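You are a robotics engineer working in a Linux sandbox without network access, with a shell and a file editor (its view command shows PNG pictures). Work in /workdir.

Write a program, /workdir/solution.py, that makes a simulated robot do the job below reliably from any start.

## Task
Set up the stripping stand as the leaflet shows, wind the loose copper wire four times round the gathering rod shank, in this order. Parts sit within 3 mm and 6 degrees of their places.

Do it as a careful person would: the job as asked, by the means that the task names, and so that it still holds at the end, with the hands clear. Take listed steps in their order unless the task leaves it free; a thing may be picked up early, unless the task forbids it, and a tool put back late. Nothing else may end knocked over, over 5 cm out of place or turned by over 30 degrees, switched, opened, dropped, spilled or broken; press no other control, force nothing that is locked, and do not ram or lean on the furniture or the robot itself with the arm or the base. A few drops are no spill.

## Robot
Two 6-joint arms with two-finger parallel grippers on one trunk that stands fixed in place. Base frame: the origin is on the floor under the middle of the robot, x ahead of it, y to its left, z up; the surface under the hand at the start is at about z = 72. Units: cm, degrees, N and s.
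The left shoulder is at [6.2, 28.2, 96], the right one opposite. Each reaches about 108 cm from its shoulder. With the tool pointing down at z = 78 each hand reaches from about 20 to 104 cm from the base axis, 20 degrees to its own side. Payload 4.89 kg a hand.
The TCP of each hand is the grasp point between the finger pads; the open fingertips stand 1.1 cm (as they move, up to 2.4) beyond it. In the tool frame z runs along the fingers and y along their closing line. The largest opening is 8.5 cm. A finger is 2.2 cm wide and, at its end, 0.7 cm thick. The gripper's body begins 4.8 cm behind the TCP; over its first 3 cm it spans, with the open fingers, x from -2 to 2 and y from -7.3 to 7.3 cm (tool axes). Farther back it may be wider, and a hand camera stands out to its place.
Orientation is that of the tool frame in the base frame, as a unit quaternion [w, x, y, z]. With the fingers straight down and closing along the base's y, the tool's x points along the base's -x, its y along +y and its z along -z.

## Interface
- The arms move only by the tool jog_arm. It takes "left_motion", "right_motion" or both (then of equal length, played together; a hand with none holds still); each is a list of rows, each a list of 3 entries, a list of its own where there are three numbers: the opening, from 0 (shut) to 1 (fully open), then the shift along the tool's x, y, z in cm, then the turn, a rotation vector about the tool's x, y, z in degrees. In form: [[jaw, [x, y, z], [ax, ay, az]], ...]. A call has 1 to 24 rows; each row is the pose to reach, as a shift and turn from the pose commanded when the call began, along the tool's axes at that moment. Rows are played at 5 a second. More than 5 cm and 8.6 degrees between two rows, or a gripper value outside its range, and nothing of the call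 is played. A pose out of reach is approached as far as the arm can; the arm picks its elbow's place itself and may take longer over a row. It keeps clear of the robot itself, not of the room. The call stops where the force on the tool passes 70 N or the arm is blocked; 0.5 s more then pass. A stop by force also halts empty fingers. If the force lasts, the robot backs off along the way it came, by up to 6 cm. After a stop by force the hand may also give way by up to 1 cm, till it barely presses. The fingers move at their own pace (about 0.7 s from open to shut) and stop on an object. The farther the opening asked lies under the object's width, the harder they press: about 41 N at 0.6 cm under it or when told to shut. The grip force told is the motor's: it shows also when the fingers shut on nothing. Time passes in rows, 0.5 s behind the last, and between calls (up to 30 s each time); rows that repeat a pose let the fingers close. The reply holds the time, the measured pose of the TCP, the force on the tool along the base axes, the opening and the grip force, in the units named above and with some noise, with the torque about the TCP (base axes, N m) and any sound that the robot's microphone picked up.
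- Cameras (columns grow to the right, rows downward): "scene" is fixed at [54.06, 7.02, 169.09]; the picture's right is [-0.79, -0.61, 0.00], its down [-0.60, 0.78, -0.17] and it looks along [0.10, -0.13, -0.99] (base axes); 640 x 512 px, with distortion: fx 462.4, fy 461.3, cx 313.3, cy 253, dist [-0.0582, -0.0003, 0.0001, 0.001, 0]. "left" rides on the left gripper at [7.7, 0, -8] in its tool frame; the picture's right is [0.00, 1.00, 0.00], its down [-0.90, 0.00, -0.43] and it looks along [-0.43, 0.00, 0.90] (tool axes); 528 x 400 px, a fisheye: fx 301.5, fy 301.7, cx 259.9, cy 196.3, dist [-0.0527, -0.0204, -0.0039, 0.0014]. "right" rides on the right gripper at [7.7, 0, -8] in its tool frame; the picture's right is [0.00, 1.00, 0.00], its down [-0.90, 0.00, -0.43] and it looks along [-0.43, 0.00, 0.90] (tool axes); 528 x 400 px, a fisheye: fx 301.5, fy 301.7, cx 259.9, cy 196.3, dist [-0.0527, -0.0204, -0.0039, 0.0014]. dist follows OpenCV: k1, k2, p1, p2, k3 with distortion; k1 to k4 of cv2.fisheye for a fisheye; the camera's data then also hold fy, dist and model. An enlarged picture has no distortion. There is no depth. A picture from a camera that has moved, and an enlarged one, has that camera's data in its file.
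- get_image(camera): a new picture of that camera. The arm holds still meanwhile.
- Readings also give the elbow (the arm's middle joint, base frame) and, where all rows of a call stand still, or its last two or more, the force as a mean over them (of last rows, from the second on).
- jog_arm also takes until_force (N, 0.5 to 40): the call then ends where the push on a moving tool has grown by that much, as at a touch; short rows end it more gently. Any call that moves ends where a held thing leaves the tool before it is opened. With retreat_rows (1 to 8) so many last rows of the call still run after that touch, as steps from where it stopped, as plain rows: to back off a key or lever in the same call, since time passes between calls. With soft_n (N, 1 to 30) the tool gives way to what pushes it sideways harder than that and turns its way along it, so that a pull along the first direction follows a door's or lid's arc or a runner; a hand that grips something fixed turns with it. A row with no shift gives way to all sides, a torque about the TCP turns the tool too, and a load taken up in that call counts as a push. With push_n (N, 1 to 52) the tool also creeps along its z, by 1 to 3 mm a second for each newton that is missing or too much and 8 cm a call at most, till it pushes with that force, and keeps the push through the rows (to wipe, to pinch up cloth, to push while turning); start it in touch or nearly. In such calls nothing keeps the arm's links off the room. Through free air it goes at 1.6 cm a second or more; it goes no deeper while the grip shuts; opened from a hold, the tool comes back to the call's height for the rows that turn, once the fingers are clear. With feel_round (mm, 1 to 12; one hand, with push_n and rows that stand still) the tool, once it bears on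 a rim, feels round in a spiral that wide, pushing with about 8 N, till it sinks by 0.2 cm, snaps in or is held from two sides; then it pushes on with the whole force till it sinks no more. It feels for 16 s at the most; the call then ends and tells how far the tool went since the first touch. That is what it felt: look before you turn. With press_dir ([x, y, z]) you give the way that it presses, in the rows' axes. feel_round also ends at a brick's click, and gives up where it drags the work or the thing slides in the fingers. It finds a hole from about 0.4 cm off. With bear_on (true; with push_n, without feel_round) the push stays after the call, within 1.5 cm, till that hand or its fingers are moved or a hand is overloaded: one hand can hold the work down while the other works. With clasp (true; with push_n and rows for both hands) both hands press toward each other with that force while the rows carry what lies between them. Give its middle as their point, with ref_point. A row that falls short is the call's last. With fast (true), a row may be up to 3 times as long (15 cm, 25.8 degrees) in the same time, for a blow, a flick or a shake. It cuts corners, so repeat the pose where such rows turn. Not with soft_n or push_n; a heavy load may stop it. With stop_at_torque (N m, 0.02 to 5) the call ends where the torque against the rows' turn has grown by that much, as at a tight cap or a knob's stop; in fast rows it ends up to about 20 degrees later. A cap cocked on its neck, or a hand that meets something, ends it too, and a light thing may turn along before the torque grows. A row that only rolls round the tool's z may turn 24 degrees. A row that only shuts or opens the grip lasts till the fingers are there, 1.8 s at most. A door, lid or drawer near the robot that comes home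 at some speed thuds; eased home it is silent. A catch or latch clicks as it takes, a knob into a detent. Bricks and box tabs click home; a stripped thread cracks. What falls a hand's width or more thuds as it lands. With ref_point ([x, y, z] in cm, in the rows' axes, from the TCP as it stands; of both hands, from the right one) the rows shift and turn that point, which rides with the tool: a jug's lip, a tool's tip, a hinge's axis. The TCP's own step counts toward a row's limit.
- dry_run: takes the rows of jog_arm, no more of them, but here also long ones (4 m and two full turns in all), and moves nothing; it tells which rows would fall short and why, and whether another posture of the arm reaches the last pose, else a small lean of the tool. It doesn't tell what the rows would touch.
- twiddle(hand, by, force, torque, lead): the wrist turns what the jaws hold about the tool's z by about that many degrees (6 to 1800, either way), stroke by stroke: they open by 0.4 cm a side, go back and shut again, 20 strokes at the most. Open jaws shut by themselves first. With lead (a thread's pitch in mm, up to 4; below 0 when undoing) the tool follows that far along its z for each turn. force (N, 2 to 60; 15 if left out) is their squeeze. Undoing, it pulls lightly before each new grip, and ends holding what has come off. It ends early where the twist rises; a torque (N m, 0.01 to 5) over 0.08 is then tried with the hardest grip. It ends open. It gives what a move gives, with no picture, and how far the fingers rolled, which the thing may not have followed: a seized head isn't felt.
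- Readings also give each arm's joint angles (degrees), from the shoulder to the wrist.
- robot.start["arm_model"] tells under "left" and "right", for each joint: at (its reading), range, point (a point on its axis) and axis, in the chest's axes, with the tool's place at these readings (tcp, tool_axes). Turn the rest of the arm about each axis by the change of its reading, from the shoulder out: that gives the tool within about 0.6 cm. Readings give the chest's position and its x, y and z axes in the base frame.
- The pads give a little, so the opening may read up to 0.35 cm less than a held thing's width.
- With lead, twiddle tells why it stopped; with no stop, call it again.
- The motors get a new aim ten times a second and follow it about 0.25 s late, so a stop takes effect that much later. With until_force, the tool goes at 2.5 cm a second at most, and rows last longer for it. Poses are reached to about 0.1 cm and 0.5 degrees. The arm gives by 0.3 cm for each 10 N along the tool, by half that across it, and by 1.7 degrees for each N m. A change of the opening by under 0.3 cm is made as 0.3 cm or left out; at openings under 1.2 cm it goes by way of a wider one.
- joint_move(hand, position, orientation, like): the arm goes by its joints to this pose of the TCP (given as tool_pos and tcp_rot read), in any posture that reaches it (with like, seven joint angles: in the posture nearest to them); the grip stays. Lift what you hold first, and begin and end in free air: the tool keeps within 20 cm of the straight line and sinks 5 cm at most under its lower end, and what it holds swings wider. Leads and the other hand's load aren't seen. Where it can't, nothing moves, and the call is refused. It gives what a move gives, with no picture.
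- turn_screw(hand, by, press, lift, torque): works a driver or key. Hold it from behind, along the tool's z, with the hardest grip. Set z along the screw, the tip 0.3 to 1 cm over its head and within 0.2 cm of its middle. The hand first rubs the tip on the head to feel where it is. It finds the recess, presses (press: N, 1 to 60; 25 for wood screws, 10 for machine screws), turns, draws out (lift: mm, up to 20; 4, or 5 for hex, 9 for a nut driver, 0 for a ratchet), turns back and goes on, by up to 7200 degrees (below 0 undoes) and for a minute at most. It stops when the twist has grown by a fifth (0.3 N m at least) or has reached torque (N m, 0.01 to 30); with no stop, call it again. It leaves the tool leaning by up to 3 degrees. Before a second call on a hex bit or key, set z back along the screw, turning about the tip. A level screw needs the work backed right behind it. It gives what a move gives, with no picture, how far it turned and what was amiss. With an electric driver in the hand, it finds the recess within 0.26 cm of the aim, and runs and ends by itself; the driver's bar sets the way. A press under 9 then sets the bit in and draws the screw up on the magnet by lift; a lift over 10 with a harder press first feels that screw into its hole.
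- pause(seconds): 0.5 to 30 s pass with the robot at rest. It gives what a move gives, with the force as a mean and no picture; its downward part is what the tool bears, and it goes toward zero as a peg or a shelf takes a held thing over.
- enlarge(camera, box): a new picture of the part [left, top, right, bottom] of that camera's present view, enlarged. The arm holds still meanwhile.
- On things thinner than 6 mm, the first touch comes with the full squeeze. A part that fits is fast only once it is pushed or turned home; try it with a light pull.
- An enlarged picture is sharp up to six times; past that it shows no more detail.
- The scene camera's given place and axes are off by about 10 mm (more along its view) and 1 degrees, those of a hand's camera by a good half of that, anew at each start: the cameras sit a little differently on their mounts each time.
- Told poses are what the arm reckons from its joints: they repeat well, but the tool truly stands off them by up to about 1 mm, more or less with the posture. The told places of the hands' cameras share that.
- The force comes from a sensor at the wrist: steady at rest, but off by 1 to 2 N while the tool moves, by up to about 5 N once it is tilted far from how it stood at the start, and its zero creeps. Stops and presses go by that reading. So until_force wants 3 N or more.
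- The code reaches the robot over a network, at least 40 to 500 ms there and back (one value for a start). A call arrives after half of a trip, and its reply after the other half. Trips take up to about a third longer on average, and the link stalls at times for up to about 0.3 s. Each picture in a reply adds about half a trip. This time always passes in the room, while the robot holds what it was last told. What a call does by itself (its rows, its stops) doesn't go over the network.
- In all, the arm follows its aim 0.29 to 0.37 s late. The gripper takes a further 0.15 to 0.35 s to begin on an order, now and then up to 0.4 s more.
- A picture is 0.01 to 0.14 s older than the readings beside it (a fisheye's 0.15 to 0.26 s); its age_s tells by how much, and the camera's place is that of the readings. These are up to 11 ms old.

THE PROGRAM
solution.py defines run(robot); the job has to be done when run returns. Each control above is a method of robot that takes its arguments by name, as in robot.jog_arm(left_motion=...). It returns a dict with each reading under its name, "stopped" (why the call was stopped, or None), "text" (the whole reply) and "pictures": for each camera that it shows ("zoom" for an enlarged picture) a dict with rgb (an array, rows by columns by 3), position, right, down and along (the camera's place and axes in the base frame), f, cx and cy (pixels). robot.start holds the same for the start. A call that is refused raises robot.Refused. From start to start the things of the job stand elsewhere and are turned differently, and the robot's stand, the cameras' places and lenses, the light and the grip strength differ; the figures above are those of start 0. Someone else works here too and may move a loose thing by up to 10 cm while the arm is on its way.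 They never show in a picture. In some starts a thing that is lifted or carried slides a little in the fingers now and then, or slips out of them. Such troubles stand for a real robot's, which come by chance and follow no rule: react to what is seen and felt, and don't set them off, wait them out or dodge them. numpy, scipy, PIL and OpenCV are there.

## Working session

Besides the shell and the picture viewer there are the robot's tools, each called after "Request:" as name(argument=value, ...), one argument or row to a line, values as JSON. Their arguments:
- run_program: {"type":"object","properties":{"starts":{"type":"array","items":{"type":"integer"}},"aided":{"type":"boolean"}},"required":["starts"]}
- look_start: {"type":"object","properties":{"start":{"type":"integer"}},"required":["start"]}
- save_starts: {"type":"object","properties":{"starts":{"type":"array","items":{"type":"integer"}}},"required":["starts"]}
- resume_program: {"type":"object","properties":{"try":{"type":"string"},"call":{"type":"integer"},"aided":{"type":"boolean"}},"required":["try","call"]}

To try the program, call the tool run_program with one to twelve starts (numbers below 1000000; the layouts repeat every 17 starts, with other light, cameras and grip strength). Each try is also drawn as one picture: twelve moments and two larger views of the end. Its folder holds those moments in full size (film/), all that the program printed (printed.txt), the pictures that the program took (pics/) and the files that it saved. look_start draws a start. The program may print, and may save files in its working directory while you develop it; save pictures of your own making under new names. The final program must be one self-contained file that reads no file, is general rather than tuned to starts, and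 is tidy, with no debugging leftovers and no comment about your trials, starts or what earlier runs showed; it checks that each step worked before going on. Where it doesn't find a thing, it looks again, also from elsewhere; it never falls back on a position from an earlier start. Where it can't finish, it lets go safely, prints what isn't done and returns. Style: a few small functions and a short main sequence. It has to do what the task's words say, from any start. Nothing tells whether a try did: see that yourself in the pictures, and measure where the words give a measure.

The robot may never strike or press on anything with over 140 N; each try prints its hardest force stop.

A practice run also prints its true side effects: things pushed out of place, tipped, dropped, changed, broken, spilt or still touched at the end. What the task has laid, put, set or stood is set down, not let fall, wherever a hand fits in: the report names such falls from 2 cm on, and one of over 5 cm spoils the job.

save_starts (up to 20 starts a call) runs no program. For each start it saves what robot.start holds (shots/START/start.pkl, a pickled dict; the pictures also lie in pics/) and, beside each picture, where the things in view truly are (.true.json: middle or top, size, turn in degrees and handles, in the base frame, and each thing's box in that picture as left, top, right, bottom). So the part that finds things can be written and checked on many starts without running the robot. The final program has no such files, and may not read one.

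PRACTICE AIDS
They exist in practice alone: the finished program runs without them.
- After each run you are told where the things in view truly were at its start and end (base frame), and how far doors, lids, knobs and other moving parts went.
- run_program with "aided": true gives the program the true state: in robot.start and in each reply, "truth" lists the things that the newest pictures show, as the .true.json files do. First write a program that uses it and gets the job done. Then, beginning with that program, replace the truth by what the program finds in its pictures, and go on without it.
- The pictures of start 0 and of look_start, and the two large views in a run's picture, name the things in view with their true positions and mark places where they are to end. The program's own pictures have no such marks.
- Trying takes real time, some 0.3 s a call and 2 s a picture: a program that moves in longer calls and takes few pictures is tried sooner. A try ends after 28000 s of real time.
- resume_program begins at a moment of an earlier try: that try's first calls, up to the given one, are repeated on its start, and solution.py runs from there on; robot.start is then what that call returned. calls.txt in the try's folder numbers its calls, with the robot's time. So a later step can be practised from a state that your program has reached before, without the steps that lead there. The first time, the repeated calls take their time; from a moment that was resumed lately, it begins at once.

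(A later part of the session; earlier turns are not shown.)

```bash
cd /workdir && cat build.sh && wc -l src/*.py && cat src/p1.py src/p2.py
```

```text
#!/bin/sh
# build.sh [extra files...]: main.py from the parts, solution.py with the harness
cd /workdir; cat src/p[1-9].py > main.py; cp main.py core.py; cat main.py "$@" > solution.py; python3 -c "import ast;ast.parse(open('solution.py').read())"; wc -l main.py
  160 src/p1.py
  174 src/p2.py
  171 src/p3.py
  409 src/p4.py
  248 src/p5.py
   43 src/p9.py
 1205 total
"""Sets up the stripping stand and winds the armature's loose wire round the gathering rod.

Lengths are in cm and angles in degrees. A pose is a 4x4 matrix, in the base frame unless
said otherwise. A thing's own frame lies in its middle, with z along its upright or its axle.
"""
import contextlib
import functools
import itertools

import cv2
import numpy as np
from numpy.linalg import inv, norm
from scipy.optimize import least_squares
from scipy.sparse.csgraph import dijkstra
from scipy.spatial.transform import Rotation

TURNS = 4
TABLE = 72.0
X, Y, Z = np.eye(3)
RANDOM = np.random.default_rng(0)


class Trouble(Exception):
    """A step did not work out."""


# ---------------------------------------------------------------- geometry

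def pose(place=(0, 0, 0), turn=(0, 0, 0)):
    """The pose, or the poses, with this place and this rotation vector."""
    place, turn = np.broadcast_arrays(np.asarray(place, float), np.asarray(turn, float))
    frame = np.zeros(place.shape[:-1] + (4, 4))
    axes = Rotation.from_rotvec(np.radians(turn).reshape(-1, 3)).as_matrix()
    frame[..., :3, :3] = axes.reshape(place.shape + (3,))
    frame[..., :3, 3], frame[..., 3, 3] = place, 1
    return frame


def turned(axis, angle):
    return pose(turn=np.multiply.outer(angle, axis))


def raised(frame, height):
    return pose(np.multiply.outer(height, Z)) @ frame


def place_of(frame):
    return frame[..., :3, 3]


def turn_of(frame):
    return Rotation.from_matrix(frame[..., :3, :3]).as_rotvec(degrees=True)


def transform(frame, points):
    return points @ frame[..., :3, :3].swapaxes(-1, -2) + frame[..., None, :3, 3]


def unit(vectors):
    return vectors / (norm(vectors, axis=-1, keepdims=True) + 1e-9)


def heading(angle):
    return np.stack([np.cos(np.radians(angle)), np.sin(np.radians(angle)), 0 * angle], -1)


def bearing(vectors):
    return np.degrees(np.arctan2(vectors[..., 1], vectors[..., 0]))


def wrapped(angle):
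    return (angle + 180) % 360 - 180


def grid(*ticks):
    return np.stack(np.meshgrid(*ticks, indexing="ij"), -1).reshape(-1, len(ticks))


def filled(frame, half, step=1.0):
    """Points that fill a box."""
    return transform(frame, grid(*[np.linspace(-h, h, int(2 * h / step) + 2) for h in half]))


def gaps(points, boxes):
    """How far each point is from the nearest of the boxes, each a pose and half sizes."""
    nearest = np.full(points.shape[:-1], 99.0)
    for frame, half in boxes:
        beyond = np.abs(transform(inv(frame), points)) - half
        nearest = np.minimum(nearest, norm(np.maximum(beyond, 0), axis=-1) + np.minimum(beyond.max(-1), 0))
    return nearest


def clearance(points, boxes):
    return gaps(points, boxes).min()


# ---------------------------------------------------------------- the things

WHOLE = (-99, 99)  # a span of z that takes in all of a thing


class Kind:
    """A sort of thing: its size, samples of its outline, and how it shows in a picture.

    Each of its tints weighs the step in log colour across the outline, any_tint the step's size.
    rests lists the heights, tilts and rolls at which it may stand or lie, the usual one first.
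    marks are pairs of points that differ by a tint. A round thing has a profile of (z, radius),
    and may have bands of (z, radius, tint) where its colour changes along the axle.
    standing is the span of z that shows while its foot is in a socket. grip is the z at which
    it is taken, and slack how much wider than the thing the fingers open for that.
    """

    def __init__(self, name, half, tints, rests, marks=(), profile=None, bands=(),
                 any_tint=0.0, grip=0.0, slack=1.1):
        self.name, self.half, self.rests, self.any_tint = name, np.array(half), rests, any_tint
        self.tints, self.marks, self.grip, self.slack = np.array(tints).T, np.array(marks), grip, slack
        self.bands = np.array([np.hstack(band) for band in bands])
        self.standing = (2.1 - half[2], 99) if name in ("fork", "rod") else WHOLE
        core = self.half if profile is None else [profile[0][1]] * 2 + [half[2]]
        edges = []
        for axis, size in zip((X, Y, Z), core):
            if axis[2] and profile is not None:
                edges += [[*axis, *axis * z, 0, 0, 0, radius] for z, radius in profile]
            else:
                spread = np.linspace(-0.75, 0.75, int(np.clip(1.7 * size, 2, 7))) * size
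                edges += [[*axis, *axis * at, *core, 0] for at in spread]
        edges = np.concatenate([edges, np.multiply(edges, [-1] * 3 + [1] * 7)])
        self.axis, self.base, self.core, self.radius = np.split(edges, [3, 6, 9], axis=1)


BRIGHT, RED, GREEN, YELLOW = np.array([(0.5, 0.5, 0.5), (2.5, 0, -2.5), (-3.5, 3.5, 0), (1, 3, -4)])
BOARD = Kind("board", (8, 11, 1.4), [RED], [(1.4, 0, 0)],
             marks=[[(x, y + 2, 1.4), (x, y, 1.4), BRIGHT]
                    for x, y in ((3.5, 5.85), (3.5, -5.85), (-5, 1))])
FORK_BLOCK = Kind("fork block", (5, 3, 1.1), [YELLOW], [(1.1, 0, 0)])
ROD_BLOCK = Kind("rod block", (3.5, 3.5, 1.4), [YELLOW], [(1.4, 0, 0)])
FORK = Kind("fork", (1.3, 0.4, 4.2), [GREEN],
            [(5.2, 0, 0), (4.2, 0, 0), (0.4, 90, 90), (3.2, 90, 90), (1.3, 90, 0), (4.1, 90, 0),
             (2.0, 70, 90), (2.0, 110, 90)],
            marks=[[(x, 0, z), (0, 0, z), GREEN] for x in (-1, 1) for z in (3.0, 3.7)], grip=1.5)
ROD = Kind("rod", (0.5, 0.5, 7.75), [(-2, -0.5, 0.5), -RED],
           [(8.55, 0, 0), (0.5, 90, 0), (3.3, 90, 0), (2.2, 77, 0), (5.5, 68, 0)],
           profile=[(z, 0.5) for z in np.linspace(-7.2, 7.2, 13)], grip=4.2)
ARMATURE = Kind("armature", (1.8, 1.8, 7.75), [(-0.1, -0.3, -0.3)],
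                [(1.8, 90, 0), (4.6, 90, 0), (7.6, 90, 0), (3.4, 75, 0), (3.4, 105, 0),
                 (6.3, 66, 0), (6.3, 114, 0), (8.5, 45, 0), (8.5, 135, 0)],
                profile=[(-7.4, 0.35), (-6.9, 0.35), (-6.2, 0.4), (-5.4, 0.55), (-4.6, 0.72),
                         (-3.8, 1.25), (-3.3, 1.55), (-2.6, 1.75), (-1.5, 1.65), (0.3, 1.65),
                         (1.8, 1.75), (2.7, 1.6), (3.2, 1.4), (4.2, 1.15), (5.0, 1.1), (5.7, 1.15),
                         (6.4, 0.53), (6.8, 0.53), (7.4, 0.33)],
                marks=[[-0.6 * Z, 4.7 * Z, RED], [-5.1 * Z, 5.1 * Z, BRIGHT], [-5.1 * Z, -3.7 * Z, BRIGHT]],
                bands=[(-5.75, 0.45, YELLOW), (-4.2, 0.8, -BRIGHT), (-3.03, 1.7, -RED), (-2.11, 1.7, RED),
                       (1.21, 1.7, -RED), (2.41, 1.7, RED), (6.07, 0.55, BRIGHT), (7.04, 0.45, -YELLOW)],
                any_tint=0.8, slack=2.0)

# Places in the board's frame; its x points from the rod's hole toward the forks.
SCREWS = grid((-6.5, 6.5), (-9.5, 9.5), (1.48,))
FORK_SEATS = pose([(3.5, 5.85, 3.6), (3.5, -5.85, 3.6)])
ROD_SEAT = pose((-5, 1, 7.15))
ARMATURE_SEAT = pose((3.5, 0.55, 6.2), 90 * X) @ turned(Z, -90)


# ---------------------------------------------------------------- seeing

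class View:
    """An enlarged picture, with the camera's told pose and the correction of that pose."""

    def __init__(self, picture, camera, mount):
        self.camera, self.mount = camera, mount
        self.rgb = picture["rgb"].astype(np.float32)
        self.colour = np.log(cv2.GaussianBlur(self.rgb, (0, 0), 0.8) + 6)
        self.focal, self.centre = picture["f"], np.array([picture["cx"], picture["cy"]])
        self.told = pose(picture["position"])
        self.told[:3, :3] = np.column_stack([picture[k] for k in ("right", "down", "along")])

    @property
    def frame(self):
        return self.told @ self.mount

    def pixels(self, points, frame=None):
        local = transform(inv(self.frame if frame is None else frame), points)
        return self.focal * local[..., :2] / np.maximum(local[..., 2:], 0.1) + self.centre

    def sample(self, points, image=None):
        """The image's values where the points show, and NaN outside of the picture."""
        image = self.colour if image is None else image
        where = self.pixels(points.reshape(-1, 3)).astype(np.float32)
        rows = np.resize(where, (len(where) // 1000 + 1, 1000, 2))
        values = cv2.remap(image, rows, None, cv2.INTER_LINEAR, borderValue=[np.nan] * 4)
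        return values.reshape(-1, image.shape[2])[:len(where)].reshape(points.shape[:-1] + (-1,))


def match(kind, poses, view, depth, span=WHOLE):
    """How well the outline at each pose shows in the view, up to 1; span limits the z used."""
    def step(inner, outer):
        return np.nan_to_num(view.sample(transform(poses, inner)) - view.sample(transform(poses, outer)))

    eye = transform(inv(poses), place_of(view.frame)[None])
    depth = max(depth, 1.5 * norm(eye[0]) / view.focal)
    across = np.cross(kind.axis, unit(kind.base - eye))
    side = unit(across)
    edge = kind.base + kind.core * np.sign(side) + kind.radius * side
    steps = step(edge - min(depth, 0.7 * kind.half.min()) * side, edge + depth * side)
    contrast = np.tanh((steps @ kind.tints).max(-1) + kind.any_tint * norm(steps, axis=-1))
    if kind is ROD:  # any dark edge is like one side of it
        contrast = np.minimum(contrast, np.roll(contrast, contrast.shape[1] // 2, 1)) * 0.7 + 0.3 * contrast
    weight = norm(across, axis=-1) * (span[0] < edge[..., 2]) * (edge[..., 2] < span[1])
    score = (contrast * weight).sum(1) / weight.sum(1)
    if len(kind.marks) and span[1] > kind.half[2]:
        one, other, tint = kind.marks.swapaxes(0, 1)
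        score = 0.8 * score + 0.2 * np.tanh((step(one, other) * tint).sum(-1)).mean(1)
    if len(kind.bands):
        z, radius, tint = np.split(kind.bands, [1, 2], axis=1)
        facing = z * Z + radius * unit(eye * (1, 1, 0))
        steps = step(facing + depth * Z, facing - depth * Z)
        score = 0.65 * score + 0.35 * np.tanh((steps * tint).sum(-1)).mean(1)
    return score


def refine(kind, guess, views, spread, about=None, span=WHOLE):
    """The best matching pose near a guess, and its match in each view.

    spread gives the doubt in the guess: shifts and turns along the axes of the pose about.
    """
    about = pose(place_of(guess)) if about is None else about
    mean, scatter = np.zeros(6), np.eye(6)
    for depth in np.geomspace(0.4, 0.08, 26):
        tries = RANDOM.multivariate_normal(mean, scatter, 600 if depth > 0.3 else 160)
        poses = about @ pose(*np.split(tries * spread, 2, axis=1)) @ inv(about) @ guess
        scores = np.array([match(kind, poses, view, depth, span) for view in views])
        best = np.argsort(0.004 * (tries ** 2).sum(1) - scores.mean(0))[:24]
        offsets = tries[best] - mean
        mean, scatter = tries[best].mean(0), 0.25 * scatter + 0.75 * offsets.T @ offsets / len(best)
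    found = about @ pose(*np.split(mean * spread, 2)) @ inv(about) @ guess
    return found, np.array([match(kind, found[None], view, 0.15, span)[0] for view in views])


def candidates(kind, views, rest, spots, taken):
    """The best two poses, with their matches, of a thing that rests in this way on the spots."""
    height, tilt, roll = rest
    spots = spots + (TABLE + height) * Z
    cues = [(view.sample(spots) - np.median(view.colour[::8, ::8], (0, 1))) @ kind.tints[:, 0] for view in views]
    cue = np.nansum(np.tanh(cues), 0) / np.maximum(np.isfinite(cues).sum(0), 2) - 3 * (gaps(spots, taken) < 0)
    tries = RANDOM.choice(spots[cue >= min(0.5 * cue.max(), cue.max())], 4000)
    tries = np.c_[tries, RANDOM.uniform(0, 360, len(tries))]
    for count in (100, 30, 2):
        poses = pose(tries[:, :3], tries[:, 3:] * Z) @ turned(Y, tilt) @ turned(Z, roll)
        scores = np.mean([match(kind, poses, view, 0.3 * kind.half.min() + 0.3) for view in views], 0)
        best = np.argsort(-scores)[:count]
        tries = np.repeat(tries[best], 15, 0) + RANDOM.normal(0, (0.6, 0.6, 0, 6), (15 * count, 4))
    return [(scores[i], poses[i]) for i in best]


def search(kind, views, middle=(74, 0), radius=56, hints=(), taken=()):
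    """The best matching pose of a thing in an area, outside of the taken boxes, and its match."""
    def fit(guess):
        upright = abs(guess[2, 2])
        tilt, span = (0.2, kind.standing) if upright > 0.99 else (3 + 6 * (upright > 0.15), WHOLE)
        found, scores = refine(kind, guess, views, (0.8, 0.8, 0.07 * tilt, tilt, tilt, 7), span=span)
        return found, np.sort(scores)[-3:].mean() - (clearance(place_of(found)[None], taken) < 0)

    def worth(found):
        frame, score = found
        return score + 0.1 * (abs(frame[2, 3] - TABLE - kind.rests[0][0]) < 0.6) + 0.04 * (abs(frame[2, 2]) < 0.07)

    spots = grid(*[at + np.arange(-radius, radius, 0.4) for at in middle[:2]], [0])
    spots = spots[(spots[:, 0] > 35) & (spots[:, 0] < 110)]
    rough = [found for rest in kind.rests for found in candidates(kind, views, rest, spots, taken)]
    guesses = [guess for _, guess in rough[:1] + sorted(rough[1:], key=lambda found: -found[0])[:4]]
    best = max(map(fit, [*guesses, *hints]), key=worth)
    if kind in (FORK, ARMATURE):
        ends = [best[0] @ pose(shift * Z, 180 * X) for shift in (0, -1.5)]
        best = max(best, *map(fit, ends), key=worth)
    return best


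def find_screws(view, board, doubt):
    """The board's screws that show within doubt of their places, as (number, pixel) pairs."""
    ticks = np.arange(-doubt - 0.9, doubt + 0.9, 0.04)
    radius = norm(grid(*[np.arange(-22, 23) * 0.04] * 2), axis=1).reshape(45, 45)
    head, ring = radius < 0.35, (radius > 0.6) & (radius < 0.88)
    found = []
    for number, screw in enumerate(SCREWS):
        points = transform(board, screw + grid(ticks, ticks, [0])).reshape(len(ticks), -1, 3)
        colour = view.sample(points)
        brown = np.nan_to_num(colour[..., 0] - colour[..., 2])
        response = cv2.matchTemplate(brown, np.float32(ring / ring.sum() - head / head.sum()),
                                     cv2.TM_CCORR)
        row, column = np.unravel_index(response.argmax(), response.shape)
        patch, depth = np.s_[row:row + 45, column:column + 45], response.max()
        if depth > 0.2 and brown[patch][ring].std() < 0.15 * depth:
            weight = np.clip((brown[patch][ring].mean() - brown[patch]) / depth - 0.25, 0, 0.4)
            weight *= radius < 0.6
            middle = np.tensordot(weight, points[patch], 2) / weight.sum()
            found.append((number, view.pixels(middle[None])[0]))
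    return found


def screw_errors(view, found, board, mount):
    seen = view.pixels(transform(board, SCREWS), view.told @ mount)
    return [error / 0.4 for number, pixel in found for error in seen[number] - pixel]


def calibrate(views, board):
    """The board's pose and both hand cameras' mounts, from the screws in these views."""
    def unpack(x):
        mounts = {"left": pose(x[3:6], x[6:9]), "right": pose(x[9:12], x[12:15])}
        return board @ pose((x[0], x[1], 0), x[2] * Z), mounts

    def errors(x):
        moved, mounts = unpack(x)
        misses = [screw_errors(view, found, moved, mounts[view.camera]) for view, found in sights]
        return np.concatenate(misses + [x[:3] / 2, x[3:] / 0.6])

    for doubt in (1.2, 0.3):
        sights = [(view, find_screws(view, board, doubt)) for view in views]
        fit = least_squares(errors, np.zeros(15), loss="soft_l1", f_scale=2)
        board, mounts = unpack(fit.x)
        for view in views:
            view.mount = mounts[view.camera]
    if sum(len(found) for _, found in sights) < 2.5 * len(views) or np.median(abs(fit.fun)) > 2:
        raise Trouble("the board's screws were not seen well")
    return board, mounts


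def register(view, board):
    """Corrects the view's pose a little, so that the screws in it show at their places."""
    def errors(x):
        return np.r_[screw_errors(view, found, board, view.mount @ pose(x[:3], x[3:])), x / 0.1]

    found = find_screws(view, board, 0.3)
    x = least_squares(errors, np.zeros(6), loss="soft_l1", f_scale=2).x
    view.mount = view.mount @ pose(x[:3], x[3:])
    return view
```

```bash
cd /workdir && cat src/p3.py src/p4.py
```

```text
# ---------------------------------------------------------------- the hands

DOWN = np.diag([-1.0, 1.0, -1.0, 1.0])
CAMERA = pose((7.7, 0, -8)) @ turned(Y, -25.46) @ turned(Z, 90)
TABLE_BOX = (pose((70, 0, TABLE - 20)), (90, 150, 20))


def tool(place, yaw=0.0, lean=(0, 0, 0)):
    """A tool that points down, is turned by yaw and then leans by a rotation vector."""
    return pose(place, lean) @ turned(Z, yaw) @ DOWN


def fingertip(opening):
    """How far the fingertips stand beyond the TCP."""
    return 2.4 - 1.3 * (opening / 8.5) ** 2.6


def hand_boxes(frame, opening):
    tip, pad = fingertip(opening), opening / 2
    parts = [((0, 0, -6.3), (2, 3.75, 1.5)), ((0, 0, -11.5), (3.6, 4.2, 3.7)),
             ((0, 0, -21), (4.8, 4.8, 6)), ((8.2, 0, -9.6), (2, 1.8, 2.2)), ((5, 0, -12), (2.5, 1, 1))]
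    for side in (-1, 1):
        parts += [((0, side * (pad + 0.35), tip - 0.3), (1.1, 0.35, 0.3)),
                  ((0, side * (pad + 0.7), tip - 2.3), (1.1, 0.7, 1.7)),
                  ((0, side * (pad + 1.9), tip - 5), (1.7, 1.9, 1)),
                  ((0, side * (pad / 4 + 4.6), tip - 8), (1.7, 1.7, 2))]
    return [(frame @ pose(middle), half) for middle, half in parts]


@functools.cache
def hand_points(opening):
    return np.concatenate([filled(frame, half, 0.5 * min(half) + 0.5)
                           for frame, half in hand_boxes(pose(), opening)])


class Hand:
    """One arm with its gripper and camera."""

    def __init__(self, robot, name, readings):
        self.robot, self.name, self.readings = robot, name, readings
        self.side = 1 if name == "left" else -1
        self.shoulder = np.array([6, 42 * self.side, 96])
        self.home = tool((48, 44 * self.side, 104), -20 * self.side)
        self.jaw, self.mount = self.opening, pose()

    @property
    def pose(self):
        frame = pose(self.readings[self.name + "_tool_pos"])
        frame[:3, :3] = Rotation.from_quat(np.roll(self.readings[self.name + "_tcp_rot"], -1)).as_matrix()
        return frame

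    @property
    def opening(self):
        return self.readings[self.name + "_opening"]

    @property
    def tip(self):
        """Where the fingertips are when they are shut."""
        return place_of(self.pose @ pose(fingertip(0) * Z))

    def posture(self, frame):
        """The arm's stretch, the swing and the roll of its wrist, and the tool's yaw and lean."""
        along = frame[..., :3, 2]
        wrist = place_of(frame) - 24.23 * along - self.shoulder
        offset = np.arcsin(12.75 / np.maximum(norm(wrist[..., :2], axis=-1), 13))
        azimuth = bearing(wrist) + self.side * np.degrees(offset)
        ahead, beside = heading(azimuth), heading(azimuth + 90)
        forearm = wrist - 10 * unit(np.cross(along, beside))
        lean = unit(np.cross(along, Z)) * np.degrees(np.arccos(np.clip(-along[..., 2:], -1, 1)))
        roll = wrapped(bearing(-(pose(turn=-lean) @ frame)[..., :3, 0]) - azimuth)
        stretch = np.hypot((forearm * ahead).sum(-1), forearm[..., 2])
        return stretch, (along * beside).sum(-1), roll, azimuth + roll, lean

    def effort(self, frame, spare=1.0):
        """How awkward a pose is; endless too near the arm's limits or the other hand's home."""
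        stretch, swing, roll, _, lean = self.posture(frame)
        lean, across = norm(lean, axis=-1), np.maximum(-self.side * frame[..., 1, 3], 0)
        apart = norm((frame @ (0, 0, -12, 1))[..., :2] - self.home[:2, 3] * (1, -1), axis=-1)
        room = np.min([stretch - 27, (80.4 - stretch) / 1.2, (0.95 - abs(swing)) / 0.07,
                       (168 - abs(roll)) / 10, (71 - lean) / 8, apart - 22], 0)
        return np.where(room > spare, (lean / 20) ** 2 + (roll / 110) ** 2 + (across / 18) ** 2, np.inf)

    def within_reach(self, frame, pivot=0.0):
        """The pose, leaning outward about a point on the tool's z as far as the reach needs."""
        point = pose(place_of(frame) + pivot * frame[:3, 2])
        axis = unit(np.cross(place_of(frame) - self.shoulder, Z))
        for angle in range(45):
            leaning = point @ turned(axis, angle) @ inv(point) @ frame
            if self.posture(leaning)[0] < 80.5:
                break
        return leaning

    def between(self, *stations, step=4.0):
        """Poses on straight ways between the stations, along which the wrist stays in its range."""
        way = []
        for start, end in zip(stations, stations[1:]):
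            (*_, yaw0, lean0), (*_, yaw1, lean1) = self.posture(start), self.posture(end)
            count = max(norm(place_of(end - start)) / step, (abs(yaw1 - yaw0) + norm(lean1 - lean0)) / 6.5)
            ends = np.r_[place_of(start), yaw0, lean0], np.r_[place_of(end), yaw1, lean1]
            way += [self.within_reach(tool(at[:3], at[3], at[4:]))
                    for at in np.linspace(*ends, int(count) + 2)[1:]]
        return way

    def play(self, poses, **options):
        """Moves through the poses; tells whether the arm stopped on the way."""
        while len(poses):
            shifts = inv(self.pose) @ np.array(poses[:22])
            rows = [[min(self.jaw / 8.5, 1), place_of(s).tolist(), turn_of(s).tolist()] for s in shifts]
            try:
                self.readings.update(self.robot.jog_arm(**{self.name + "_motion": rows}, **options))
            except self.robot.Refused as refusal:
                raise Trouble(f"the {self.name} arm did not get there ({refusal})")
            if self.readings["stopped"]:
                return True
            poses = poses[22:]
        return False

    def move(self, *stations, step=4.0):
        """Moves through free air by way of the stations, and comes to rest."""
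        way = self.between(self.pose, *stations, step=step)
        if self.play(way + way[-1:]) or norm(place_of(self.pose - way[-1])) > 1.5:
            raise Trouble(f"the {self.name} arm was stopped on its way")

    def feel(self, *stations, force=5, step=0.3):
        """Moves gently until something is touched; tells how far short of the end it stopped."""
        self.play(self.between(self.pose, *stations, step=step), until_force=force)
        return norm(place_of(self.pose - stations[-1]))

    def grip(self, opening):
        self.jaw = opening
        self.play([self.pose])
        return self.opening

    def travel(self, goal, boxes, load=np.zeros((0, 3)), floor=0.0, step=4.0, jaw=None):
        """Goes up, across and down to the goal, as low as the boxes and the floor allow."""
        self.jaw = self.jaw if jaw is None else jaw
        start, body = self.pose, np.concatenate([hand_points(self.jaw), load])
        lowest = max(start[2, 3], goal[2, 3], floor)
        for height in np.arange(lowest, lowest + 30, 2):
            top = [self.within_reach(raised(end, height - end[2, 3])) for end in (start, goal)]
            if all(clearance(transform(at, body), boxes) > 2 for at in self.between(*top)):
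                return self.move(*top, goal, step=step)
        raise Trouble(f"the {self.name} hand has no free way")

    def look(self, target, size):
        """An enlarged picture that shows size cm to all sides of the target."""
        local = transform(inv(self.pose @ CAMERA), np.array([target]))[0]
        pixel = (260, 196) + 301 * unit(local[:2]) * np.arccos(unit(local)[2])
        reach = np.clip(301 * np.arctan(size / norm(local)), 30, 196)
        pixel = np.clip(pixel, reach, (527 - reach, 399 - reach))
        box = [int(edge) for edge in np.r_[pixel - reach, pixel + reach]]
        picture = self.robot.enlarge(camera=self.name, box=box)["pictures"]["zoom"]
        return View(picture, self.name, self.mount)

    def vantage(self, target, azimuth, pitch, distance, boxes):
        """A free pose, if any, from which the camera sees the target from about this direction.

        The first box only keeps the hand out; the others also block the sight.
        """
        options, body = grid(range(-90, 91, 15), (0, 8, 16, 24), range(0, 25, 3)), hand_points(8.5)
        for turn, steeper, farther in sorted(options, key=lambda o: abs(o) @ (0.5, 0.6, 1)):
            frame = tool(target, azimuth + turn + 180) @ turned(Y, pitch + steeper - 72)
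            back = (distance + farther) * (CAMERA @ turned(X, 7.5))[:3, 2]
            frame = frame @ pose(-place_of(CAMERA) - back)
            sight = np.linspace(target, place_of(frame @ CAMERA), 30)[7:]
            if (self.effort(frame) < np.inf and clearance(transform(frame, body), boxes) > 3
                    and clearance(sight, boxes[1:]) > 0.5):
                return frame
        return None


# ---------------------------------------------------------------- the bench

class Thing:
    """A thing on the bench. A part has a seat; once it is to be moved, it also has an aim,
    a hold (the tool's pose in its own frame) and its width between the fingers."""

    def __init__(self, kind, frame=None, seat=None):
        self.kind, self.pose, self.seat, self.seated = kind, frame, seat, False
        self.aim, self.hold, self.width = None, None, None

    @property
    def offset(self):
        return norm(place_of(self.pose - self.seat)[:2])


class Bench:
    """The two hands, and what is known of the things in front of them."""

    def __init__(self, robot):
        readings = dict(robot.start)
        self.hands = [Hand(robot, name, readings) for name in ("left", "right")]
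        self.board, self.blocks, self.parts = None, [], []
        self.surveys, self.sweep, self.wound = 0, 0.0, False

    def other(self, hand):
        return self.hands[hand is self.hands[0]]

    def boxes(self, but=None):
        if not self.blocks:
            return [(pose((80, 0, TABLE)), (40, 60, 17))]
        things = [Thing(BOARD, self.board), *self.blocks, *self.parts]
        return [TABLE_BOX] + [(thing.pose, thing.kind.half) for thing in things
                              if thing is not but and thing.pose is not None]

    def solids(self):
        """Like the boxes, but closer to the armature's shape."""
        armature = self.parts[-1]
        return self.boxes(but=armature) + [(armature.pose @ pose(z * Z), (radius, radius, half))
                                           for z, radius, half in ((0, 1.8, 3.8), (0.7, 1.15, 5.2), (0, 0.6, 8))]

    def park(self, *hands):
        for hand in hands or self.hands:
            if norm(place_of(hand.pose - hand.home)) > 1:
                hand.travel(hand.home, self.boxes())

    def views(self, hand, target, size, directions, distance=28):
        """Pictures of the target from each (azimuth, pitch), as mirrored to this hand's side."""
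        self.park(self.other(hand))
        views = []
        for azimuth, pitch in directions:
            frame = hand.vantage(target, azimuth * hand.side, pitch, distance, self.boxes())
            if frame is not None:
                hand.travel(frame, self.boxes(), jaw=8.5)
                views.append(hand.look(target, size))
        if not views:
            raise Trouble(f"the {hand.name} camera has no free place to look from")
        return views

    def overview(self):
        """Wide pictures of the whole table, from other places each time."""
        self.surveys += 1
        shift = 20 * np.sin(2.0 * (self.surveys - 1))
        return [view for hand in self.hands for y, direction in ((20, (140, 62)), (-2, (175, 70)))
                for view in self.views(hand, np.array([80 - abs(shift) / 2, y * hand.side, 74]), 32,
                                       [np.add(direction, (shift, 0))], 52)]


def find_board(bench):
    """Finds the board, measures it and the cameras' mounts by its screws, and lists the parts."""
    wide = bench.overview()
    board, score = search(BOARD, wide)
    if score < 0.3:
        raise Trouble("the board was not found")
    close = [view for hand in bench.hands[::-1]
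             for view in bench.views(hand, place_of(board), 15, [(230, 66), (160, 52), (90, 62)], 30)]
    board, mounts = calibrate(close, board)
    twins = board @ turned(Z, [0, 180])
    bench.board = board = twins[np.argmax(sum(match(BOARD, twins, view, 0.2) for view in close))]
    for eye in bench.hands:
        eye.mount = mounts[eye.name]
    for view in wide:
        view.mount = mounts[view.camera]
    seats = zip((FORK, FORK, ROD, ARMATURE), (*FORK_SEATS, ROD_SEAT, ARMATURE_SEAT))
    bench.parts = [Thing(kind, None, board @ seat) for kind, seat in seats]
    survey(bench, wide)


def occupied(bench, part):
    """The boxes in which the middle of this part cannot lie."""
    return [(bench.board, BOARD.half + 0.2)] + [
        (other.pose, other.kind.half + 1.5 * (other.kind is part.kind)) for other in bench.parts
        if other is not part and other.pose is not None]


def survey(bench, views):
    """Notes where the blocks and the parts that are not yet seated are."""
    bench.blocks = [Thing(kind, search(kind, views)[0]) for kind in (FORK_BLOCK, ROD_BLOCK)]
    homes = {FORK: bench.blocks[0].pose @ pose([(2.5, 0, 4.1), (-2.5, 0, 4.1)], 90 * Z),
             ROD: [bench.blocks[1].pose @ pose(7.15 * Z)], ARMATURE: []}
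    loose = [part for part in bench.parts if not part.seated]
    for part in loose:
        part.pose = None
    for part in loose:
        found, score = search(part.kind, views, hints=[*homes[part.kind], part.seat],
                              taken=occupied(bench, part))
        part.pose = found if score > 0.25 else None


def locate(bench, part):
    """Measures a loose part from close by."""
    if part.pose is None:
        raise Trouble(f"the {part.kind.name} was not found")
    target = place_of(part.pose)
    hand = bench.hands[int(target[1] < bench.board[1, 3])]
    views = bench.views(hand, target, 13, [(115, 55), (200, 58)])
    found, score = search(part.kind, views, target, 4, [part.pose], occupied(bench, part))
    if score < 0.4:
        raise Trouble(f"the {part.kind.name} is not where it was seen")
    part.pose = found


# ---------------------------------------------------------------- seating the parts

HOVER = 4.4  # how high over its seat a part is lined up
CREEP = (0.17, 0.19, 0.21, 0.23, 0.24, 0.25, 0.26, 0.27, np.inf)  # how far off a part may be left, look by look
EASING = 20  # how far the armature or the rod is turned to ease the wire
CLEAR_OF_WIRE = {ROD: (7.75, (0.5, 0.5)), ARMATURE: (4.55, (1.2, 1.2))}  # z and half width of a grip
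STAND_MIDDLE = pose((-2, 1.5, 5))
ALL_ROUND = [(180, 82), (130, 62), (75, 66), (205, 50)]


def holds(part):
    """Tool poses in a part's frame that grip it, with their widths and how unwelcome each is."""
    kind = part.kind
    rolls = range(0, 360, 90 if kind is FORK else 15)
    tilts = range(60 * (kind is ARMATURE), 121, 6)
    depths = (1.4,) if kind is ARMATURE else (1.6, 0.8, 0.3, 0, -0.2, -0.4, -0.6)
    roll, tilt, flip, depth = grid(rolls, tilts, (0, 180), depths).T
    grip, half = CLEAR_OF_WIRE[kind] if part.seated else (kind.grip, kind.half)
    width = 2 * np.array(half)[(roll % 180 == 0).astype(int)]
    frames = pose(grip * Z) @ turned(Z, roll) @ turned(Y, tilt) @ DOWN @ turned(Z, flip)
    by_edges = width > 2 * half[1]
    return frames @ raised(pose(), depth - fingertip(width)), width, 3 * (depths[0] - depth) + 4 * by_edges


def twins(part):
    """The turns after which a part fits its aim as well, and how unwelcome each is."""
    rolls = {FORK: [0, 180], ROD: range(0, 360, 10), ARMATURE: range(-60, 61, 4)}[part.kind]
    rolls = np.array([0] if part.seated else rolls)
    return turned(Z, rolls), (rolls / 15) ** 2 * (part.kind is ARMATURE)


def fits(bench, part, frame, margin):
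    """Whether the hand, open for the part or shut on it, can come down to the pose."""
    wide = transform(raised(frame, [0, 2.5, 5]), hand_points(part.width + part.kind.slack))
    shut = transform(frame, hand_points(part.width))
    margin = -0.25 if part.seated else margin  # the forks give way
    return all(clearance(body, bench.boxes(but=part)) > margin for body in (shut, wide))


def placing(bench, hand, part, spare=0.0):
    """The easiest free tool pose that has the held part at its aim, if there is one."""
    turns, price = twins(part)
    frames = part.aim @ turns @ part.hold
    efforts = hand.effort(frames, spare) + price
    for i in np.argsort(efforts)[:min(12, np.isfinite(efforts).sum())]:
        if fits(bench, part, frames[i], 0.1 + 0.5 * spare):
            return frames[i]
    return None


def plan(bench, part, aim):
    """Chooses the hold and the hand, if any, with which the part is best brought to the aim."""
    frames, widths, drawback = holds(part)
    turns, price = twins(part)
    part.aim, options = aim, []
    for hand in bench.hands:
        placings = (hand.effort((aim @ turns)[:, None] @ frames).T + price).min(1)
        for lying in part.pose @ turned(X, [0, 180] if part.kind is ROD else [0]):
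            efforts = hand.effort(lying @ frames) + placings + drawback
            options += [(efforts[i], hand, lying, frames[i], widths[i])
                        for i in np.flatnonzero(np.isfinite(efforts))]
    for _, hand, part.pose, part.hold, part.width in sorted(options, key=lambda option: option[0]):
        if fits(bench, part, part.pose @ part.hold, 0.1) and placing(bench, hand, part, 1) is not None:
            return hand
    return None


def post_watcher(bench, hand, part):
    """Brings the other hand, clear of this arm's work, to where it sees the seat from the side."""
    watcher, target = bench.other(hand), place_of(part.seat) + 2 * Z
    own = bearing(place_of(hand.pose @ CAMERA) - target)
    azimuth = max(watcher.side * np.array([85, 110, 135]), key=lambda a: abs(heading(a - own)[1]))
    arm = pose(place_of(part.seat) + (0, 40 * hand.side, 0)), (80, 49, 80)
    boxes = [arm] + bench.boxes(but=part) + hand_boxes(hand.pose, 5)
    frame = watcher.vantage(target, azimuth, 40, 32, boxes)
    if frame is None:
        raise Trouble("the other hand has no free place to watch from")
    watcher.travel(frame, bench.boxes(but=part), jaw=8.5)


def take(bench, hand, part):
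    """Looks once more from above the part, then grips it."""
    hand.travel(raised(part.pose @ part.hold, 7), bench.boxes(), jaw=8.5)
    view = hand.look(place_of(part.pose), 9)
    if refine(part.kind, part.pose, [view], (0.1, 0.1, 0.05, 1, 1, 1))[1][0] < 0.3:
        raise Trouble(f"the {part.kind.name} has been moved")
    hand.grip(part.width + part.kind.slack)
    if hand.feel(part.pose @ part.hold, force=8, step=0.5) > 0.4:
        raise Trouble(f"something is in the way of the {part.kind.name}")
    hand.grip(max(part.width - 1.2, 0))
    check_grip(hand, part)


def in_grip(hand, part):
    return -0.55 < hand.opening - part.width < 0.4


def check_grip(hand, part):
    if not in_grip(hand, part):
        raise Trouble(f"the {part.kind.name} is not in the fingers")


def measure_hold(bench, hand, part):
    """Measures the hold with both cameras; the part may have slid or swung in the grip."""
    guess = hand.pose @ inv(part.hold)
    views = [register(eye.look(place_of(guess) - 2 * Z, 12), bench.board) for eye in bench.hands]
    span = WHOLE if part.kind is ARMATURE else (-99, -0.5)
    found = [refine(part.kind, guess, views, spread, hand.pose, span)
             for spread in ((0.2, 0.1, 0.4, 0, 2, 0), (0.6, 0.1, 1.2, 0, 18, 0))]
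    held, scores = max(found, key=lambda fit: fit[1].sum())
    if scores.mean() < 0.25:
        raise Trouble(f"the {part.kind.name} was not seen in the hand")
    part.hold = inv(held) @ hand.pose


def hover(part, goal):
    """Where a part is measured before it goes down; the rod stands aside from its dark hole."""
    return pose((goal[:3, 0] + goal[:3, 1]) * (1.8, 1.8, 0) * (part.kind is ROD) + HOVER * Z) @ goal


def carry(bench, hand, part, goal):
    """The armature goes high, so that its loose wire passes over the rod."""
    hand.move(raised(hand.pose, 3), step=1)
    hand.travel(goal, bench.boxes(but=part), filled(inv(part.hold), part.kind.half),
                floor=(TABLE + 22) * (part.kind is ARMATURE), step=2.5)


def lower(bench, hand, part, goal):
    """Lowers the part to the goal, and feels for the socket if it lands on the rim."""
    past_fork = pose(0.28 * bench.board[:3, 1] * (part.kind is ARMATURE))
    hand.move(past_fork @ raised(goal, HOVER - 1), step=1.5)
    hand.feel(past_fork @ raised(goal, 0.5), goal, raised(goal, -1.2))
    if hand.pose[2, 3] > goal[2, 3] + 1.4 and goal[2, 2] < -0.9 and part.kind is not ARMATURE:
        hand.play([hand.pose], push_n=8, feel_round=3, press_dir=(-hand.pose[2, :3]).tolist())
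    check_grip(hand, part)
    return -0.9 < hand.pose[2, 3] - goal[2, 3] < 0.45


def insert(bench, hand, part):
    """Carries the held part over its seat, lines it up by eye, and lowers it until it sits."""
    goal = placing(bench, hand, part)
    carry(bench, hand, part, hover(part, goal))
    post_watcher(bench, hand, part)
    for attempt in range(8):
        check_grip(hand, part)
        measure_hold(bench, hand, part)
        aimed, goal = goal, placing(bench, hand, part)
        if goal is None:
            raise Trouble(f"the {part.kind.name} has swung too far in the grip")
        aside = pose(0.12 * heading(137.5 * attempt) * (attempt > 1))
        lined_up = norm(place_of(goal - aimed)) < 0.7 and norm(turn_of(inv(aimed) @ goal)) < 5
        if lined_up and lower(bench, hand, part, aside @ goal):
            return
        hand.move(raised(hand.pose, max(goal[2, 3] + HOVER - hand.pose[2, 3], 0)), hover(part, goal), step=1.5)
    raise Trouble(f"the {part.kind.name} did not go into its seat")


def reseat(bench, hand, part):
    """Lifts a seated part a little, so that the forks stand up again, and sets it back true."""
    goal, lift = placing(bench, hand, part), 0.8 if part.kind is ARMATURE else 0.25
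    hand.move(raised(hand.pose, lift), raised(goal, lift), step=0.3)
    hand.feel(raised(goal, -0.5))


def set_down(bench, hand, part, goal=None):
    """Sets the held part down at its aim or with the tool at the goal, else on what is under it."""
    goal = placing(bench, hand, part) if goal is None else goal
    with contextlib.suppress(Trouble):
        bench.park(bench.other(hand))
        carry(bench, hand, part, hand.within_reach(raised(goal, HOVER)))
    if in_grip(hand, part):
        hand.feel(raised(hand.pose, TABLE - hand.pose[2, 3]), force=8, step=0.5)


def release(hand, part):
    hand.grip(part.width + part.kind.slack)
    hand.move(hand.within_reach(raised(hand.pose, 7)), step=2)


def bring(bench, hand, part, deliver):
    """Takes the part and delivers it to its aim. If that fails, the part is put back."""
    bench.park(bench.other(hand))
    try:
        take(bench, hand, part)
        deliver(bench, hand, part)
    except Trouble:
        if in_grip(hand, part):
            set_down(bench, hand, part, part.pose @ part.hold)
        raise
    finally:
        release(hand, part)


def drag(bench, part):
    """Presses shut fingers on a lying part, and draws it away from what it lies against."""
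    def room(shift):
        scraping = min(clearance(body + shift / 3, boxes), clearance(body + shift, boxes), 0)
        return min(clearance(body + shift, boxes), 4) + 3 * scraping - 0.2 * shift[0]

    boxes, body = bench.boxes(but=part)[1:], filled(raised(part.pose, 0.2), part.kind.half)
    shift = max(7 * heading(np.arange(0, 360, 15)), key=room)
    hand = bench.hands[int(part.pose[1, 3] < bench.board[1, 3])]
    top = place_of(part.pose) + (abs(part.pose[2, :2]) @ part.kind.half[:2] + fingertip(0)) * Z
    frames = [hand.within_reach(tool(top + aside * shift, yaw), fingertip(0))
              for aside in (0, 0.07, 0.14) for yaw in range(-90, 91, 15)]
    frame = max(frames, key=lambda at: min(clearance(transform(at, hand_points(0)), boxes), 0.1))
    bench.park(bench.other(hand))
    hand.travel(raised(frame, 4), bench.boxes(), jaw=0)
    hand.feel(raised(frame, -1.5), force=4)
    hand.play(hand.between(hand.pose, pose(shift) @ hand.pose, step=0.4), push_n=6)
    hand.move(hand.within_reach(raised(hand.pose, 7)), step=2)


def rearrange(bench, part):
    """Gets a part that lies awkwardly to a free spot beside the board, its top toward the robot."""
    spots = transform(bench.board, grid((-9, -6, -3), np.r_[-29:-17:2, 19:31:2], [0]))
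    spot = spots[gaps(spots, bench.boxes(but=part)[1:]).argmax()] + part.kind.half[0] * Z
    axle = part.pose[:3, 2]
    level = turned(Y, np.degrees(np.arcsin(axle[2]))) @ turned(Z, -bearing(axle))
    level = level @ pose(-place_of(part.pose)) @ part.pose
    for yaw in (180, 225, 135, 270, 90):
        hand = plan(bench, part, pose(spot, yaw * Z) @ level)
        if hand:
            return bring(bench, hand, part, set_down)
    drag(bench, part)


def close_views(bench, directions, middle):
    return [register(view, bench.board) for hand in bench.hands
            for view in bench.views(hand, middle, 13, directions)]


def inspect(bench, parts, directions):
    """Measures parts at their seats, and notes whether they sit there; gives back the views."""
    views = close_views(bench, directions, place_of(bench.board @ STAND_MIDDLE))
    for part in parts:
        found, scores = refine(part.kind, part.seat, views, (0.3, 0.3, 0.3, 3, 3, 3), span=part.kind.standing)
        offset = place_of(found - part.seat)
        part.seated = scores.mean() > 0.3 and norm(offset[:2]) < 0.8 and offset[2] < 0.5
        part.pose = raised(found, -offset[2]) if part.seated else part.pose
    return views


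def seat(bench, part):
    """Takes a part from wherever it is and sets it into its seat, unless it has fallen into it."""
    locate(bench, part)
    if norm(part.pose[:3, 2:] - part.seat[:3, 2:], axis=0) @ (4, 1) > 0.9:
        hand = plan(bench, part, part.seat)
        if hand is None:
            rearrange(bench, part)
            raise Trouble(f"the {part.kind.name} lay awkwardly and had to be moved first")
        bring(bench, hand, part, insert)
    part.pose = part.seat
    inspect(bench, [part], [(135, 50)])
    if not part.seated:
        raise Trouble(f"the {part.kind.name} does not sit in its seat")


def correct(bench, racked, done):
    """Sets the armature on racked forks, or else the rod, back true; adds it to the list done.

    A wound wire pulls the rod over, so first the armature and later the rod is turned to ease it.
    """
    *_, rod, armature = bench.parts
    ahead, aside, _ = place_of(inv(rod.seat) @ rod.pose)
    roll = -EASING * (armature not in done)
    twist = EASING * np.clip(5 * (aside - np.sign(bench.sweep) * ahead), -1, 1) * (rod in done)
    for part, angle in [(armature, roll)] * racked + [(rod, twist)]:
        if hand := plan(bench, part, part.seat @ turned(Z, angle * (bench.sweep != 0))):
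            done.append(part)
            return bring(bench, hand, part, reseat)
    raise Trouble("there is no room to take the rod")


def true_up(bench):
    """Looks at the stand from all round and, unless the wire is half wound, corrects what has
    crept. Gives back the last views."""
    (*forks, rod, armature), done = bench.parts, []
    for allowed in CREEP[-1:] if 0 < abs(bench.sweep) < 360 * TURNS else CREEP:
        views = inspect(bench, bench.parts, ALL_ROUND)
        if not all(part.seated for part in bench.parts):
            raise Trouble("a part has left its seat")
        racked = bool(max(armature.offset, *[fork.offset - 0.06 for fork in forks]) > allowed)
        if not racked and rod.offset < allowed:
            return views
        correct(bench, racked, done)
```

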